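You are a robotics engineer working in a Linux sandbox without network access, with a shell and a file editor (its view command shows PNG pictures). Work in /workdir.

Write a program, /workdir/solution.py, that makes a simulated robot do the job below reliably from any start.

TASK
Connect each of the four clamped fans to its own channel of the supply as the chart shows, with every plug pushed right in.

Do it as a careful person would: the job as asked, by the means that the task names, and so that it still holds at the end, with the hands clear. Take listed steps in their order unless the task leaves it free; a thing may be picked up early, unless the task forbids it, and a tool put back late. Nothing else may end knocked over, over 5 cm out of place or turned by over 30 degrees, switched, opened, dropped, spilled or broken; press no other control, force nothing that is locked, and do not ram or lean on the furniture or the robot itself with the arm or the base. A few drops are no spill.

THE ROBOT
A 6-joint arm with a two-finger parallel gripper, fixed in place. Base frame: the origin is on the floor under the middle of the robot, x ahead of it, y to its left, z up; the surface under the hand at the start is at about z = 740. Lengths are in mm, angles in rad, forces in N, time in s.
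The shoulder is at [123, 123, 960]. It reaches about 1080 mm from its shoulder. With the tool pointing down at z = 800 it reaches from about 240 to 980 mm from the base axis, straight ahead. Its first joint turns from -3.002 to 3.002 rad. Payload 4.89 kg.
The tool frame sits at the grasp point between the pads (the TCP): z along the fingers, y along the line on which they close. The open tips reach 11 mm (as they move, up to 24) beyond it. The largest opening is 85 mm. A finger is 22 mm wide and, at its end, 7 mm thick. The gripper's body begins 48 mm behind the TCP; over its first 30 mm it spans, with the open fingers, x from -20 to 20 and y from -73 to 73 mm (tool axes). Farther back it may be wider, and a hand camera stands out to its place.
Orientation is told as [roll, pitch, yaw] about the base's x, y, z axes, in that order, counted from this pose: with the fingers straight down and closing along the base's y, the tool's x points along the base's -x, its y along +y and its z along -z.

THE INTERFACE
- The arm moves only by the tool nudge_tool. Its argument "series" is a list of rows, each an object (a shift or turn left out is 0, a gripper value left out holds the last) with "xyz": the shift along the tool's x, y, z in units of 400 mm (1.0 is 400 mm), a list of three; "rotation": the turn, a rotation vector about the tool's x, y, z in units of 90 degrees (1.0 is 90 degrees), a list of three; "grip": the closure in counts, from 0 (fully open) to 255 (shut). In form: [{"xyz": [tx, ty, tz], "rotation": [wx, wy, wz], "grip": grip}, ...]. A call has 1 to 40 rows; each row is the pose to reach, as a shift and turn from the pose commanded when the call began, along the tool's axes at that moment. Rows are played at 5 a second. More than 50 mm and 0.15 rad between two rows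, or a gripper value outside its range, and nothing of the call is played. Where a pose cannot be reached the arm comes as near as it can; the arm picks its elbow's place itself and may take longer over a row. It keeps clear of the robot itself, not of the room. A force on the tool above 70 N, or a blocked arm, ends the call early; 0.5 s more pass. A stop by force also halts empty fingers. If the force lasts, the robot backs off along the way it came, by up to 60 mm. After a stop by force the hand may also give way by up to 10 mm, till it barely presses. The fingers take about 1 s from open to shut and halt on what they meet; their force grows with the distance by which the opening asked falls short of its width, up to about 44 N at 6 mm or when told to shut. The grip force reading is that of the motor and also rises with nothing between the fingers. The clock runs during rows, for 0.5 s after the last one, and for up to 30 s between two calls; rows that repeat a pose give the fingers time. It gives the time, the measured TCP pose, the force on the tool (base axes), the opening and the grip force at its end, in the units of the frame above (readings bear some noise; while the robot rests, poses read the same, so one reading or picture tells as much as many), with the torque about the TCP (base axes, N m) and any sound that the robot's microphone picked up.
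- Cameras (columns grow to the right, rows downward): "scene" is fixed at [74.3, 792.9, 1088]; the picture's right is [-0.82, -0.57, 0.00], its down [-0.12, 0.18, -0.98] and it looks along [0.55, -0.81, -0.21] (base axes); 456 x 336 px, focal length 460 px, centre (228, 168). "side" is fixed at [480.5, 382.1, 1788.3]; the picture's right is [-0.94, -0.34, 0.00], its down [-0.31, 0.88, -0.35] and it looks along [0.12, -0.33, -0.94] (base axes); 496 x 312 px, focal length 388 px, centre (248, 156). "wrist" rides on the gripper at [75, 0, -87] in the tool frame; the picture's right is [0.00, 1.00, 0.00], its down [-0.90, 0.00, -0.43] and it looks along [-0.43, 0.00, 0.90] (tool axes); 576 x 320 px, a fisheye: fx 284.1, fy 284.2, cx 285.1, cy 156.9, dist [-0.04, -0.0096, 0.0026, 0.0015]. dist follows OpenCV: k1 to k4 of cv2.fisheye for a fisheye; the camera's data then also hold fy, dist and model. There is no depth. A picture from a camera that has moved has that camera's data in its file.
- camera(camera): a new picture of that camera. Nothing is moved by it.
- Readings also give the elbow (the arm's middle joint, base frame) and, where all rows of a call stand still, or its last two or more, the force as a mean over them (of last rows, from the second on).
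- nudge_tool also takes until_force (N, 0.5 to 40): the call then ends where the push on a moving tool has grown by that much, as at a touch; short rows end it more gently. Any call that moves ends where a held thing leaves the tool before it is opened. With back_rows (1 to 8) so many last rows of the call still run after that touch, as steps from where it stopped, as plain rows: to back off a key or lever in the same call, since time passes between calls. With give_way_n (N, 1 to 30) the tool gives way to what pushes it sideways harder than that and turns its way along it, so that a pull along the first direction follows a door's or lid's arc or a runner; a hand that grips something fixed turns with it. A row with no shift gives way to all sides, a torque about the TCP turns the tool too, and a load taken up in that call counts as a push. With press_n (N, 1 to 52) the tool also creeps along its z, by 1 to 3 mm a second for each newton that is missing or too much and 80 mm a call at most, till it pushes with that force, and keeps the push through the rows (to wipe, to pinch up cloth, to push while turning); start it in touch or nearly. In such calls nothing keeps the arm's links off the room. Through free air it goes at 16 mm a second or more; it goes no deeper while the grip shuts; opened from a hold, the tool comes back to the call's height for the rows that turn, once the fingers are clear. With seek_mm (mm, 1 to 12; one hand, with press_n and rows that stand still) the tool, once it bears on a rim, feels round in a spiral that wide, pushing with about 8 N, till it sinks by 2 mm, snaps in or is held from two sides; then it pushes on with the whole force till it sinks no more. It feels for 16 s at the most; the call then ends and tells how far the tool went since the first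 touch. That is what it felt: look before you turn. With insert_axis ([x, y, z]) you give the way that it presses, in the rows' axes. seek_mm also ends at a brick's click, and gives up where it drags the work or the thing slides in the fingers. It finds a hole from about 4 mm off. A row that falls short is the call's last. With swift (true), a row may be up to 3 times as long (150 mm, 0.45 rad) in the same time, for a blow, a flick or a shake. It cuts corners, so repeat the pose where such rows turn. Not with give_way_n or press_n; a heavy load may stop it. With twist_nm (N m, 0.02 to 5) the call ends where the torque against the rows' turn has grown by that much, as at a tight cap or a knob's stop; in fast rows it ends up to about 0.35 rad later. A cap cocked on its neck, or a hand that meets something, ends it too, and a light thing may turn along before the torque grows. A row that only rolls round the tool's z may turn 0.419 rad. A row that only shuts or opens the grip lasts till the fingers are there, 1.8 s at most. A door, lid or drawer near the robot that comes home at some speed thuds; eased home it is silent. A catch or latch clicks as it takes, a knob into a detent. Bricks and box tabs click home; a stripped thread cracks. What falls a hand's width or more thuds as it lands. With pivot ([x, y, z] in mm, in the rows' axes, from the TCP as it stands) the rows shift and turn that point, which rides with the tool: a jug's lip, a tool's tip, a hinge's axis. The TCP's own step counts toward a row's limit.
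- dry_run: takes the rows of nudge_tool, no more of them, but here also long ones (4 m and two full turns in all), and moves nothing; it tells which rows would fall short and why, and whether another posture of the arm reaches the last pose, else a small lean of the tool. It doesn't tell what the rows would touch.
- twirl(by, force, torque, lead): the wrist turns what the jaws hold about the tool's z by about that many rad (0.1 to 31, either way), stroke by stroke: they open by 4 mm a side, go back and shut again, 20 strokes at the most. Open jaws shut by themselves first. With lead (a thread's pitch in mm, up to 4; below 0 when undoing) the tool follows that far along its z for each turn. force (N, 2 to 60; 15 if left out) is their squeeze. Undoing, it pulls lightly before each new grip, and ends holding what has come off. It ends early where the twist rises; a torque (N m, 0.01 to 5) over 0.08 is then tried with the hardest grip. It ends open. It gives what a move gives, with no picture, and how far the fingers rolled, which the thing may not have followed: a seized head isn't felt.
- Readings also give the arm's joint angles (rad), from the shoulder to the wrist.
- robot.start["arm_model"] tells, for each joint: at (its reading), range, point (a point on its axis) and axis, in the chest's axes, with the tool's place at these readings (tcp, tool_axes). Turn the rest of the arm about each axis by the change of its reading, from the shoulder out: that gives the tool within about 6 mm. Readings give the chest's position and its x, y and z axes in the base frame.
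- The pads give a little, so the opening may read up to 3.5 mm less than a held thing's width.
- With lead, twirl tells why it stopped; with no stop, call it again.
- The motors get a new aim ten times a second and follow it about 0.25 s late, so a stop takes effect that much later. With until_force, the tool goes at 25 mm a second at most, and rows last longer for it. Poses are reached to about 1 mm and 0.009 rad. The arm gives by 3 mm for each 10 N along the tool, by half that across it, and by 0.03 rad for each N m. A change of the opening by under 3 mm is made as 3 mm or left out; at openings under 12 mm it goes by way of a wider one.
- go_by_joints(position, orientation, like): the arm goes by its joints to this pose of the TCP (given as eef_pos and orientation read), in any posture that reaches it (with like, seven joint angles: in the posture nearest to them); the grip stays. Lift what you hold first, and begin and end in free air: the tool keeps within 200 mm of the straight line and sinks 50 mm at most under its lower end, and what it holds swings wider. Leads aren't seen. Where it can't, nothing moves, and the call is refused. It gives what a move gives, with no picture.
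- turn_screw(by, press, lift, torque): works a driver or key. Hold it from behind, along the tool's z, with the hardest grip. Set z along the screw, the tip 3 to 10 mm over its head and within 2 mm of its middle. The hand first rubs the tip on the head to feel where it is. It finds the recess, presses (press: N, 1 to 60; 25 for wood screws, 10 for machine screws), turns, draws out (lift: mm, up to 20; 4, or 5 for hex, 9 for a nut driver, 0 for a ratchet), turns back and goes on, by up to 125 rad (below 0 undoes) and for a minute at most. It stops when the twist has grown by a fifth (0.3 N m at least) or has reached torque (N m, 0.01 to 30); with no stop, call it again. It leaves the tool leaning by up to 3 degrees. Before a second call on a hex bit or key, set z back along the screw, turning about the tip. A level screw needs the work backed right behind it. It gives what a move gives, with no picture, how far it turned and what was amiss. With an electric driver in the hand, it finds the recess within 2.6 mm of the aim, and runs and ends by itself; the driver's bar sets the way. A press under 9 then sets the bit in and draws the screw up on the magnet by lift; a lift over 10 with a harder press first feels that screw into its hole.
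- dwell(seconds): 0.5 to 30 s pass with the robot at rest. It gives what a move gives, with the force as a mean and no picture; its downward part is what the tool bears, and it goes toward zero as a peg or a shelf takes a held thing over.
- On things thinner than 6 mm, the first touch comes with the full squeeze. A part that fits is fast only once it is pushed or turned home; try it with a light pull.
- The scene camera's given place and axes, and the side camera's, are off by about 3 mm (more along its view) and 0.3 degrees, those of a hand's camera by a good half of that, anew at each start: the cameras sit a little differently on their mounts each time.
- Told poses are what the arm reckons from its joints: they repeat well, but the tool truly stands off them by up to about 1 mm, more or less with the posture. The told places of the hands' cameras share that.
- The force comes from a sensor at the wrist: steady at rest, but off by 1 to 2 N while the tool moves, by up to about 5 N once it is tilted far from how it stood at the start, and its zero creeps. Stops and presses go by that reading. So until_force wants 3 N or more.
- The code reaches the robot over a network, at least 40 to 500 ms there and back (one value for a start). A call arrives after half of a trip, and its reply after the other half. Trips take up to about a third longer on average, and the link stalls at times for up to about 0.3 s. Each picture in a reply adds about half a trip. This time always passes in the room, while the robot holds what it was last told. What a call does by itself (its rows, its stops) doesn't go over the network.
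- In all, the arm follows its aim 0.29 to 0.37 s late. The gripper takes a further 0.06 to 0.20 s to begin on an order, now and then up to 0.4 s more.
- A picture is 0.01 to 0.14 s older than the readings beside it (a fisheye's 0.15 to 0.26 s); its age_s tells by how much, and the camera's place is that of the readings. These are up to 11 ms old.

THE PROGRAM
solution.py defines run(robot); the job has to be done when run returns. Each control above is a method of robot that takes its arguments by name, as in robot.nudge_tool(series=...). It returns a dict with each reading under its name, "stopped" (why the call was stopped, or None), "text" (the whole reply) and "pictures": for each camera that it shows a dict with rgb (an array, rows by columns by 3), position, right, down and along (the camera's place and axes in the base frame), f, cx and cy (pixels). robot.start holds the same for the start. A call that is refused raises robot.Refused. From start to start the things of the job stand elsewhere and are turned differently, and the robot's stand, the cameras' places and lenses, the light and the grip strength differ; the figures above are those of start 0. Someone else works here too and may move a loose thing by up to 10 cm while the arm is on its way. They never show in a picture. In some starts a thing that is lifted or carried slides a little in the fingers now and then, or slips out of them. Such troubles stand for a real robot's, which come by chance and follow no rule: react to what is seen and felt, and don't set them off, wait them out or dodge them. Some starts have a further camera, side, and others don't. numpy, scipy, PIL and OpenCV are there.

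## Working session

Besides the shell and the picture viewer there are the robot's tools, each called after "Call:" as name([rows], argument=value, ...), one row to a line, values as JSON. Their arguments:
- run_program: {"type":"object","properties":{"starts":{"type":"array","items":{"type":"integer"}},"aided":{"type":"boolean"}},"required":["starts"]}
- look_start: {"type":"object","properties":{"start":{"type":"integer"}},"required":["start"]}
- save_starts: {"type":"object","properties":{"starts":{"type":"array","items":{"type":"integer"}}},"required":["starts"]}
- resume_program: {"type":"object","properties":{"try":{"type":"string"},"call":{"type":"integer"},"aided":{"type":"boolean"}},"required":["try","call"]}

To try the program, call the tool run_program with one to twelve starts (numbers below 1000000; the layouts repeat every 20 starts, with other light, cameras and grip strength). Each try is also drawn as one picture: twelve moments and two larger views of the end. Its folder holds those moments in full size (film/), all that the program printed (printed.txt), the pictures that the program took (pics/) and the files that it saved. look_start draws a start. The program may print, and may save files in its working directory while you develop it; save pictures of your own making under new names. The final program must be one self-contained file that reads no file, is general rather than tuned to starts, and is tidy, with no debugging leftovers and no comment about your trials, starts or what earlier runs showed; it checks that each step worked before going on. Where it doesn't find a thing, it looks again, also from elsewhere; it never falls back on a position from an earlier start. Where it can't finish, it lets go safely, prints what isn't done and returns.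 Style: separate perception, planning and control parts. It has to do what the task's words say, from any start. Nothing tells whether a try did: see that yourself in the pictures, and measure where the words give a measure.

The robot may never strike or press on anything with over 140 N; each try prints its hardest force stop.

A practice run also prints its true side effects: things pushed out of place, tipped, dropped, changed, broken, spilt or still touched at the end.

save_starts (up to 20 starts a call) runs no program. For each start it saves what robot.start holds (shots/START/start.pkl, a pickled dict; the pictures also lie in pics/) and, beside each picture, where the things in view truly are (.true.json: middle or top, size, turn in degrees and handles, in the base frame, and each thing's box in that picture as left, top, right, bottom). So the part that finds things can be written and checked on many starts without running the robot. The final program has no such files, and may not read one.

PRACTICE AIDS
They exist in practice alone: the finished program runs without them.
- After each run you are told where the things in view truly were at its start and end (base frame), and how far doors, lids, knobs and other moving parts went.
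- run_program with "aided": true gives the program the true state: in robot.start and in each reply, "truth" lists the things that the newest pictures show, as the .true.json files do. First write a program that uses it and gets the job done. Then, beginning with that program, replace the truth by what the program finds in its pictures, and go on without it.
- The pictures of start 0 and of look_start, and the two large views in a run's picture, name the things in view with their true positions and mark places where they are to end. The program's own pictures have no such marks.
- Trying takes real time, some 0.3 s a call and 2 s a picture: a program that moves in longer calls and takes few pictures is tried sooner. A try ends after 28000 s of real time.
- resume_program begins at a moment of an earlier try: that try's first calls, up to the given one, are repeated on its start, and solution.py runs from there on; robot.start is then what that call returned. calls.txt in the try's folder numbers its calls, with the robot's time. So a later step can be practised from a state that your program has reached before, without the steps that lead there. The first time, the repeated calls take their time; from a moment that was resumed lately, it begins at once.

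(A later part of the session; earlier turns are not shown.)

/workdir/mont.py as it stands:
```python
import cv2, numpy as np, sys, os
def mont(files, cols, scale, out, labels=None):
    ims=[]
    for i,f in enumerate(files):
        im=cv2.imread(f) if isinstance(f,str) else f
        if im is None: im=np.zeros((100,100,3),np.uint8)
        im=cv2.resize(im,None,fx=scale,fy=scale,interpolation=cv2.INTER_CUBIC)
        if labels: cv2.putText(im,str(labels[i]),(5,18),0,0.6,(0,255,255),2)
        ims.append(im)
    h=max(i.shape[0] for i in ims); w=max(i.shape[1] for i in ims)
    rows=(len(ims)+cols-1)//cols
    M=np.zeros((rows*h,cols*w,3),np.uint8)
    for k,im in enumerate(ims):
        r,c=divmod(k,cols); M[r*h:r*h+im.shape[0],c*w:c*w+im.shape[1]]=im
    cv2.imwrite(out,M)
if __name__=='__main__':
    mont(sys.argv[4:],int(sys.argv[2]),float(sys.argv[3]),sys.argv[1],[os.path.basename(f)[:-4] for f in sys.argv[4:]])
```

Call:
run_program(starts=[650,651,652,653,654])

```text
start 650: the program ran to its end; ended at 644 s after 316 calls; force stops 0; side effects: none; picture: runs/068_start650/film.png
truly, at the start (base frame, mm): charging lead middle [629.0, 237.0, 742.0]; wide plug middle [741.0, 182.0, 745.0], turned -96.0 degrees; small plug middle [750.0, 266.0, 744.0], turned -96.0 degrees; charging lead middle [591.0, 84.0, 744.0]; wide plug middle [715.0, 62.0, 746.0], turned -80.0 degrees; small plug middle [699.0, 145.0, 744.0], turned -79.0 degrees; charging lead middle [617.0, 35.0, 742.0]; wide plug middle [734.0, -4.0, 745.0], turned -125.0 degrees; small plug middle [684.0, -71.0, 744.0], turned -125.0 degrees; charging lead middle [569.0, -159.0, 742.0]; wide plug middle [692.0, -138.0, 745.0], turned -100.0 degrees; small plug middle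 [677.0, -221.0, 744.0], turned -100.0 degrees
truly, at the end (base frame, mm): charging lead middle [673.0, 138.0, 770.0]; wide plug middle [775.0, 18.0, 786.0], turned -90.0 degrees; small plug middle [775.0, 255.0, 794.0], turned -90.0 degrees; charging lead middle [663.0, 117.0, 765.0]; wide plug middle [775.0, 90.0, 786.0], turned -90.0 degrees; small plug middle [775.0, 170.0, 794.0], turned -90.0 degrees; charging lead middle [672.0, -58.0, 765.0]; wide plug middle [775.0, 54.0, 786.0], turned -90.0 degrees; small plug middle [775.0, -170.0, 794.0], turned -90.0 degrees; charging lead middle [669.0, -159.0, 765.0]; wide plug middle [775.0, -54.0, 786.0], turned -90.0 degrees; small plug middle [775.0, -255.0, 794.0], turned -90.0 degrees; channel chart middle [1071.0, 0.0, 873.0], turned -90.0 degrees
All four fans are connected as the chart shows.

start 651: the program ran to its end; ended at 642 s after 326 calls; force stops 0; side effects: none; picture: runs/068_start651/film.png
truly, at the start (base frame, mm): charging lead middle [719.0, 222.0, 742.0]; wide plug middle [816.0, 143.0, 745.0], turned -109.0 degrees; small plug middle [843.0, 222.0, 744.0], turned -109.0 degrees; charging lead middle [714.0, -9.0, 742.0]; wide plug middle [839.0, -7.0, 745.0], turned -70.0 degrees; small plug middle [810.0, 71.0, 744.0], turned -70.0 degrees; charging lead middle [718.0, -155.0, 742.0]; wide plug middle [835.0, -112.0, 745.0], turned -89.0 degrees; small plug middle [836.0, -196.0, 744.0], turned -89.0 degrees; charging lead middle [668.0, -357.0, 742.0]; wide plug middle [752.0, -264.0, 745.0], turned -62.0 degrees; small plug middle [791.0, -339.0, 744.0], turned -62.0 degrees
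truly, at the end (base frame, mm): charging lead middle [773.0, 88.0, 769.0]; wide plug middle [875.0, -32.0, 786.0], turned -90.0 degrees; small plug middle [875.0, 205.0, 794.0], turned -90.0 degrees; charging lead middle [763.0, 66.0, 764.0]; wide plug middle [875.0, 40.0, 786.0], turned -90.0 degrees; small plug middle [875.0, 120.0, 794.0], turned -90.0 degrees; charging lead middle [772.0, -109.0, 766.0]; wide plug middle [875.0, 4.0, 786.0], turned -90.0 degrees; small plug middle [875.0, -220.0, 794.0], turned -90.0 degrees; charging lead middle [769.0, -204.0, 765.0]; wide plug middle [875.0, -104.0, 786.0], turned -90.0 degrees; small plug middle [875.0, -305.0, 794.0], turned -90.0 degrees; channel chart middle [1171.0, -50.0, 873.0], turned -90.0 degrees
All four fans are connected as the chart shows.

start 652: the program ran to its end; ended at 657 s after 319 calls; force stops 0; side effects: none; picture: runs/068_start652/film.png
truly, at the start (base frame, mm): charging lead middle [526.0, 17.0, 744.0]; wide plug middle [648.0, 32.0, 746.0], turned -61.0 degrees; small plug middle [612.0, 109.0, 744.0], turned -63.0 degrees; charging lead middle [617.0, 15.0, 745.0]; wide plug middle [742.0, 13.0, 745.0], turned -73.0 degrees; small plug middle [714.0, 93.0, 744.0], turned -71.0 degrees; charging lead middle [609.0, -62.0, 745.0]; wide plug middle [731.0, -88.0, 745.0], turned -120.0 degrees; small plug middle [686.0, -158.0, 744.0], turned -123.0 degrees; charging lead middle [506.0, -232.0, 742.0]; wide plug middle [592.0, -141.0, 745.0], turned -63.0 degrees; small plug middle [630.0, -216.0, 744.0], turned -63.0 degrees
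truly, at the end (base frame, mm): charging lead middle [678.0, 37.0, 767.0]; wide plug middle [775.0, 40.0, 786.0], turned -90.0 degrees; small plug middle [775.0, 120.0, 794.0], turned -90.0 degrees; charging lead middle [675.0, 84.0, 764.0]; wide plug middle [775.0, -32.0, 786.0], turned -90.0 degrees; small plug middle [775.0, 205.0, 794.0], turned -90.0 degrees; charging lead middle [672.0, -107.0, 766.0]; wide plug middle [775.0, 4.0, 786.0], turned -90.0 degrees; small plug middle [775.0, -220.0, 794.0], turned -90.0 degrees; charging lead middle [669.0, -208.0, 765.0]; wide plug middle [775.0, -104.0, 786.0], turned -90.0 degrees; small plug middle [775.0, -305.0, 794.0], turned -90.0 degrees; channel chart middle [1071.0, -50.0, 873.0], turned -90.0 degrees
All four fans are connected as the chart shows.

start 653: the program ran to its end; ended at 642 s after 328 calls; force stops 0; side effects: none; picture: runs/068_start653/film.png
truly, at the start (base frame, mm): charging lead middle [605.0, 332.0, 742.0]; wide plug middle [676.0, 229.0, 745.0], turned -126.0 degrees; small plug middle [725.0, 297.0, 744.0], turned -126.0 degrees; charging lead middle [667.0, 103.0, 742.0]; wide plug middle [789.0, 73.0, 745.0], turned -84.0 degrees; small plug middle [780.0, 157.0, 744.0], turned -84.0 degrees; charging lead middle [665.0, -45.0, 742.0]; wide plug middle [767.0, 27.0, 745.0], turned -74.0 degrees; small plug middle [790.0, -54.0, 744.0], turned -74.0 degrees; charging lead middle [573.0, -72.0, 743.0]; wide plug middle [694.0, -103.0, 746.0], turned -124.0 degrees; small plug middle [647.0, -173.0, 744.0], turned -123.0 degrees
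truly, at the end (base frame, mm): charging lead middle [723.0, 188.0, 771.0]; wide plug middle [825.0, 68.0, 786.0], turned -90.0 degrees; small plug middle [825.0, 305.0, 794.0], turned -90.0 degrees; charging lead middle [712.0, 172.0, 765.0]; wide plug middle [825.0, 140.0, 786.0], turned -90.0 degrees; small plug middle [825.0, 220.0, 794.0], turned -90.0 degrees; charging lead middle [723.0, -10.0, 765.0]; wide plug middle [825.0, 104.0, 786.0], turned -90.0 degrees; small plug middle [825.0, -120.0, 794.0], turned -90.0 degrees; charging lead middle [719.0, -107.0, 765.0]; wide plug middle [825.0, -4.0, 786.0], turned -90.0 degrees; small plug middle [825.0, -205.0, 794.0], turned -90.0 degrees; channel chart middle [1121.0, 68.0, 873.0], turned -90.0 degrees
All four fans are connected as the chart shows.

start 654: the program ran to its end; ended at 601 s after 316 calls; force stops 0; side effects: none; picture: runs/068_start654/film.png
truly, at the start (base frame, mm): charging lead middle [616.0, 324.0, 742.0]; wide plug middle [722.0, 259.0, 745.0], turned -102.0 degrees; small plug middle [739.0, 341.0, 744.0], turned -102.0 degrees; charging lead middle [646.0, 145.0, 742.0]; wide plug middle [768.0, 122.0, 745.0], turned -81.0 degrees; small plug middle [755.0, 205.0, 744.0], turned -81.0 degrees; charging lead middle [636.0, -28.0, 742.0]; wide plug middle [727.0, 58.0, 745.0], turned -66.0 degrees; small plug middle [761.0, -19.0, 744.0], turned -66.0 degrees; charging lead middle [640.0, -207.0, 742.0]; wide plug middle [736.0, -128.0, 745.0], turned -70.0 degrees; small plug middle [765.0, -207.0, 744.0], turned -70.0 degrees
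truly, at the end (base frame, mm): charging lead middle [724.0, 238.0, 766.0]; wide plug middle [825.0, 118.0, 786.0], turned -90.0 degrees; small plug middle [825.0, 355.0, 794.0], turned -90.0 degrees; charging lead middle [712.0, 228.0, 765.0]; wide plug middle [825.0, 190.0, 786.0], turned -90.0 degrees; small plug middle [825.0, 270.0, 794.0], turned -90.0 degrees; charging lead middle [723.0, 40.0, 764.0]; wide plug middle [825.0, 154.0, 786.0], turned -90.0 degrees; small plug middle [825.0, -70.0, 794.0], turned -90.0 degrees; charging lead middle [719.0, -54.0, 765.0]; wide plug middle [825.0, 46.0, 786.0], turned -90.0 degrees; small plug middle [825.0, -155.0, 794.0], turned -90.0 degrees; channel chart middle [1121.0, 100.0, 873.0], turned -90.0 degrees
All four fans are connected as the chart shows.
```

Call:
run_program(starts=[655,656,657,658,659])

```text
start 655: the program ran to its end; ended at 622 s after 315 calls; force stops 0; side effects: none; picture: runs/069_start655/film.png
truly, at the start (base frame, mm): charging lead middle [485.0, 299.0, 742.0]; wide plug middle [586.0, 226.0, 745.0], turned -106.0 degrees; small plug middle [609.0, 306.0, 744.0], turned -106.0 degrees; charging lead middle [565.0, 158.0, 742.0]; wide plug middle [660.0, 88.0, 745.0], turned -115.0 degrees; small plug middle [694.0, 164.0, 744.0], turned -115.0 degrees; charging lead middle [476.0, -21.0, 743.0]; wide plug middle [578.0, 26.0, 745.0], turned -97.0 degrees; small plug middle [607.0, -60.0, 744.0], turned -88.0 degrees; charging lead middle [451.0, -40.0, 741.0]; wide plug middle [575.0, -22.0, 745.0], turned -101.0 degrees; small plug middle [558.0, -104.0, 744.0], turned -102.0 degrees
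truly, at the end (base frame, mm): charging lead middle [612.0, 173.0, 765.0]; wide plug middle [725.0, 140.0, 786.0], turned -90.0 degrees; small plug middle [725.0, 220.0, 794.0], turned -90.0 degrees; charging lead middle [625.0, 181.0, 767.0]; wide plug middle [725.0, 68.0, 786.0], turned -90.0 degrees; small plug middle [725.0, 305.0, 794.0], turned -90.0 degrees; charging lead middle [622.0, -10.0, 767.0]; wide plug middle [725.0, 104.0, 786.0], turned -90.0 degrees; small plug middle [725.0, -120.0, 794.0], turned -90.0 degrees; charging lead middle [619.0, -107.0, 765.0]; wide plug middle [725.0, -4.0, 786.0], turned -90.0 degrees; small plug middle [725.0, -205.0, 795.0], turned -90.0 degrees; channel chart middle [1021.0, 50.0, 873.0], turned -90.0 degrees
All four fans are connected as the chart shows.

start 656: the program ran to its end; ended at 644 s after 326 calls; force stops 0; side effects: none; picture: runs/069_start656/film.png
truly, at the start (base frame, mm): charging lead middle [471.0, 203.0, 743.0]; wide plug middle [595.0, 217.0, 746.0], turned -67.0 degrees; small plug middle [559.0, 292.0, 744.0], turned -64.0 degrees; charging lead middle [541.0, 143.0, 743.0]; wide plug middle [655.0, 91.0, 745.0], turned -94.0 degrees; small plug middle [661.0, 175.0, 744.0], turned -93.0 degrees; charging lead middle [574.0, 12.0, 742.0]; wide plug middle [697.0, 33.0, 745.0], turned -100.0 degrees; small plug middle [682.0, -50.0, 744.0], turned -100.0 degrees; charging lead middle [552.0, -243.0, 742.0]; wide plug middle [659.0, -178.0, 745.0], turned -79.0 degrees; small plug middle [675.0, -261.0, 744.0], turned -79.0 degrees
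truly, at the end (base frame, mm): charging lead middle [625.0, 189.0, 766.0]; wide plug middle [725.0, 68.0, 786.0], turned -90.0 degrees; small plug middle [725.0, 305.0, 794.0], turned -90.0 degrees; charging lead middle [613.0, 167.0, 765.0]; wide plug middle [725.0, 140.0, 786.0], turned -90.0 degrees; small plug middle [725.0, 220.0, 794.0], turned -90.0 degrees; charging lead middle [623.0, -10.0, 764.0]; wide plug middle [725.0, 104.0, 786.0], turned -90.0 degrees; small plug middle [725.0, -120.0, 794.0], turned -90.0 degrees; charging lead middle [619.0, -104.0, 765.0]; wide plug middle [725.0, -4.0, 786.0], turned -90.0 degrees; small plug middle [725.0, -205.0, 794.0], turned -90.0 degrees; channel chart middle [1021.0, 50.0, 873.0], turned -90.0 degrees
All four fans are connected as the chart shows.

start 657: the program ran to its end; ended at 602 s after 317 calls; force stops 0; side effects: none; picture: runs/069_start657/film.png
truly, at the start (base frame, mm): charging lead middle [433.0, 102.0, 743.0]; wide plug middle [549.0, 56.0, 745.0], turned -92.0 degrees; small plug middle [551.0, 140.0, 744.0], turned -92.0 degrees; charging lead middle [524.0, 57.0, 742.0]; wide plug middle [645.0, 25.0, 745.0], turned -85.0 degrees; small plug middle [638.0, 109.0, 744.0], turned -85.0 degrees; charging lead middle [525.0, -93.0, 742.0]; wide plug middle [647.0, -67.0, 745.0], turned -98.0 degrees; small plug middle [636.0, -150.0, 744.0], turned -98.0 degrees; charging lead middle [485.0, -228.0, 742.0]; wide plug middle [609.0, -245.0, 745.0], turned -117.0 degrees; small plug middle [570.0, -319.0, 744.0], turned -117.0 degrees
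truly, at the end (base frame, mm): charging lead middle [573.0, 36.0, 769.0]; wide plug middle [675.0, -82.0, 786.0], turned -90.0 degrees; small plug middle [675.0, 155.0, 794.0], turned -90.0 degrees; charging lead middle [563.0, 39.0, 764.0]; wide plug middle [675.0, -10.0, 786.0], turned -90.0 degrees; small plug middle [675.0, 70.0, 794.0], turned -90.0 degrees; charging lead middle [572.0, -158.0, 764.0]; wide plug middle [675.0, -46.0, 786.0], turned -90.0 degrees; small plug middle [675.0, -270.0, 794.0], turned -90.0 degrees; charging lead middle [569.0, -259.0, 764.0]; wide plug middle [675.0, -154.0, 786.0], turned -90.0 degrees; small plug middle [675.0, -355.0, 794.0], turned -90.0 degrees; channel chart middle [971.0, -100.0, 873.0], turned -90.0 degrees
All four fans are connected as the chart shows.

start 658: the program ran to its end; ended at 687 s after 315 calls; force stops 0; side effects: none; picture: runs/069_start658/film.png
truly, at the start (base frame, mm): charging lead middle [565.0, 170.0, 743.0]; wide plug middle [687.0, 155.0, 746.0], turned -77.0 degrees; small plug middle [673.0, 236.0, 745.0], turned -77.0 degrees; charging lead middle [654.0, 175.0, 743.0]; wide plug middle [746.0, 91.0, 745.0], turned -111.0 degrees; small plug middle [778.0, 169.0, 744.0], turned -113.0 degrees; charging lead middle [630.0, -123.0, 742.0]; wide plug middle [724.0, -44.0, 745.0], turned -71.0 degrees; small plug middle [755.0, -122.0, 744.0], turned -72.0 degrees; charging lead middle [587.0, -171.0, 744.0]; wide plug middle [711.0, -177.0, 746.0], turned -113.0 degrees; small plug middle [679.0, -256.0, 744.0], turned -112.0 degrees
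truly, at the end (base frame, mm): charging lead middle [725.0, 136.0, 764.0]; wide plug middle [825.0, 18.0, 786.0], turned -90.0 degrees; small plug middle [825.0, 255.0, 795.0], turned -90.0 degrees; charging lead middle [716.0, 147.0, 763.0]; wide plug middle [825.0, 90.0, 786.0], turned -90.0 degrees; small plug middle [825.0, 170.0, 794.0], turned -90.0 degrees; charging lead middle [722.0, -57.0, 765.0]; wide plug middle [825.0, 54.0, 786.0], turned -90.0 degrees; small plug middle [825.0, -170.0, 794.0], turned -90.0 degrees; charging lead middle [719.0, -154.0, 765.0]; wide plug middle [825.0, -54.0, 786.0], turned -90.0 degrees; small plug middle [825.0, -255.0, 794.0], turned -90.0 degrees; channel chart middle [1121.0, 0.0, 873.0], turned -90.0 degrees
All four fans are connected as the chart shows.

start 659: the program ran to its end; ended at 601 s after 315 calls; force stops 0; side effects: none; picture: runs/069_start659/film.png
truly, at the start (base frame, mm): charging lead middle [567.0, 332.0, 742.0]; wide plug middle [668.0, 258.0, 745.0], turned -106.0 degrees; small plug middle [692.0, 339.0, 744.0], turned -106.0 degrees; charging lead middle [582.0, 110.0, 742.0]; wide plug middle [699.0, 67.0, 745.0], turned -91.0 degrees; small plug middle [700.0, 151.0, 744.0], turned -91.0 degrees; charging lead middle [512.0, -39.0, 742.0]; wide plug middle [626.0, 14.0, 745.0], turned -85.0 degrees; small plug middle [633.0, -70.0, 744.0], turned -85.0 degrees; charging lead middle [496.0, -196.0, 742.0]; wide plug middle [614.0, -155.0, 745.0], turned -91.0 degrees; small plug middle [613.0, -239.0, 744.0], turned -91.0 degrees
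truly, at the end (base frame, mm): charging lead middle [623.0, 186.0, 769.0]; wide plug middle [725.0, 68.0, 786.0], turned -90.0 degrees; small plug middle [725.0, 305.0, 794.0], turned -90.0 degrees; charging lead middle [613.0, 190.0, 764.0]; wide plug middle [725.0, 140.0, 786.0], turned -90.0 degrees; small plug middle [725.0, 220.0, 794.0], turned -90.0 degrees; charging lead middle [622.0, -7.0, 766.0]; wide plug middle [725.0, 104.0, 786.0], turned -90.0 degrees; small plug middle [725.0, -120.0, 794.0], turned -90.0 degrees; charging lead middle [619.0, -104.0, 765.0]; wide plug middle [725.0, -4.0, 786.0], turned -90.0 degrees; small plug middle [725.0, -205.0, 794.0], turned -90.0 degrees; channel chart middle [1021.0, 50.0, 873.0], turned -90.0 degrees
All four fans are connected as the chart shows.
```

```bash
cd /workdir && cmp solution.py runs/069_start659/solution.py && echo same file; python - <<'E'
import re,glob,os,cv2
from mont import *
ims=[];names=[]
for r in sorted(glob.glob('runs/06[6-9]_start6*')):
    L=[l.split() for l in open(r+'/calls.txt')]
    s=''.join('C' if l[-1]=='camera' else '.' for l in L)
    if len(s)<318: continue
    print(r,s)
    fs=sorted(glob.glob(r+'/pics/*_wrist.png'))[1:]
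    cams=[m.start() for m in re.finditer('C',s)]
    m=re.search(r'C\.\.C\.C\.{3,}C\.{3,}C\.\.?C\.{5,}C|C\.\.C\.C\.{3,}C\.{3,}C\.C\.{5,}C',s)
    if m:
        idx=[i for i,c in enumerate(cams) if m.start()<=c<m.end()]
        print(idx)
        for i in idx[:6]:
            ims.append(cv2.imread(fs[i])[40:300,150:420]); names.append(r[-3:]+' '+os.path.basename(fs[i])[:3])
if ims: mont(ims,6,1.15,'v/a.png',names)
E
```

```text
same file
runs/068_start651 .C.C.C.C.C.C.C.C.C.C.C..C...C......C..C.C......C.C.C.C.C......C..C.C......C.C.C.C.C......C..C.C......C.C.C.C.C......C..C.C......C.C.C.C.C......C..C.C......C.C.C.C.C......C..C.C......C.C.C.C.C......C..C.C......C.C.C.C.C......C..C.C....C.....C......C.C.C.C.................................................................C.C.C.C
runs/068_start652 .C.C.C.C.C.C.C.C.C.C.C..C...C......C..C.C......C.C.C.C.C......C..C.C......C.C.C.C.C......C..C.C......C.C.C.C.C......C..C.C......C.C.C.C.C......C..C.C......C.C.C.C.C.......C..C.C......C.C.C.C.C.......C..C.C......C.C.C.C.C........C..C.C......C.C.C.C.................................................................C.C.C.C
runs/068_start653 .C.C.C.C.C.C.C.C.C.C.C..C...C......C..C.C......C.C.C.C.C......C..C.C....C.....C......C.C.C.C.C......C..C.C......C.C.C.C.C......C..C.C......C.C.C.C.C......C..C.C......C.C.C.C.C......C..C.C......C.C.C.C.C......C..C.C......C.C.C.C.C........C..C.C......C.C.C.C.................................................................C.C.C.C
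runs/069_start656 .C.C.C.C.C.C.C.C.C.C.C..C...C......C..C.C......C.C.C.C.C......C..C.C......C.C.C.C.C......C..C.C......C.C.C.C.C......C..C.C......C.C.C.C.C......C..C.C......C.C.C.C.C......C..C.C......C.C.C.C.C......C..C.C......C.C.C.C.C......C..C.C....C.....C......C.C.C.C.................................................................C.C.C.C
```

```bash
cd /workdir && python - <<'E'
import re,glob,os,cv2
from mont import *
ims=[];names=[]
for r in ('runs/068_start651','runs/068_start653','runs/069_start656'):
    L=[l.split() for l in open(r+'/calls.txt')]
    s=''.join('C' if l[-1]=='camera' else '.' for l in L)
    fs=sorted(glob.glob(r+'/pics/*_wrist.png'))[1:]
    cams=[m.start() for m in re.finditer('C',s)]
    m=re.search(r'C\.\.C\.C\.{4}C\.{5}C',s)
    for i in [i for i,c in enumerate(cams) if m.start()<=c<m.end()]:
        ims.append(cv2.imread(fs[i])[110:290,200:370]); names.append(r[-3:]+' '+os.path.basename(fs[i])[:3])
mont(ims,5,2.0,'v/a.png',names)
E
```

```text
(no output)
```

View /workdir/v/a.png

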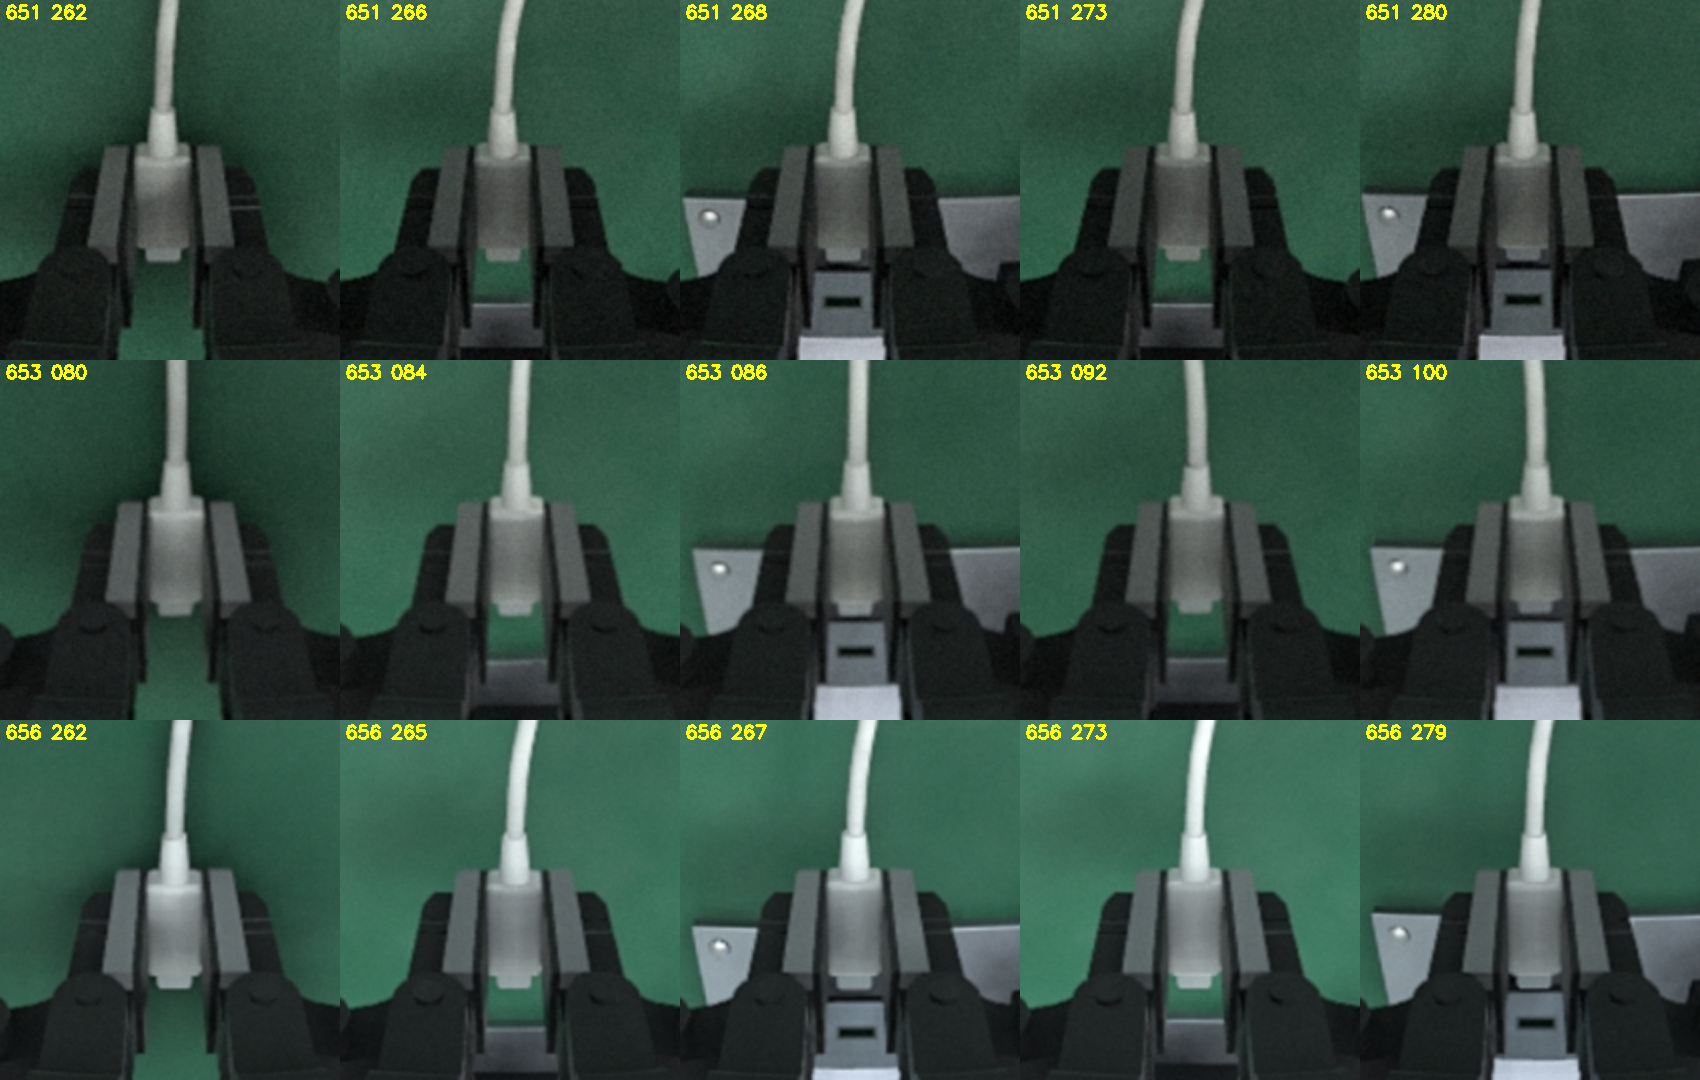

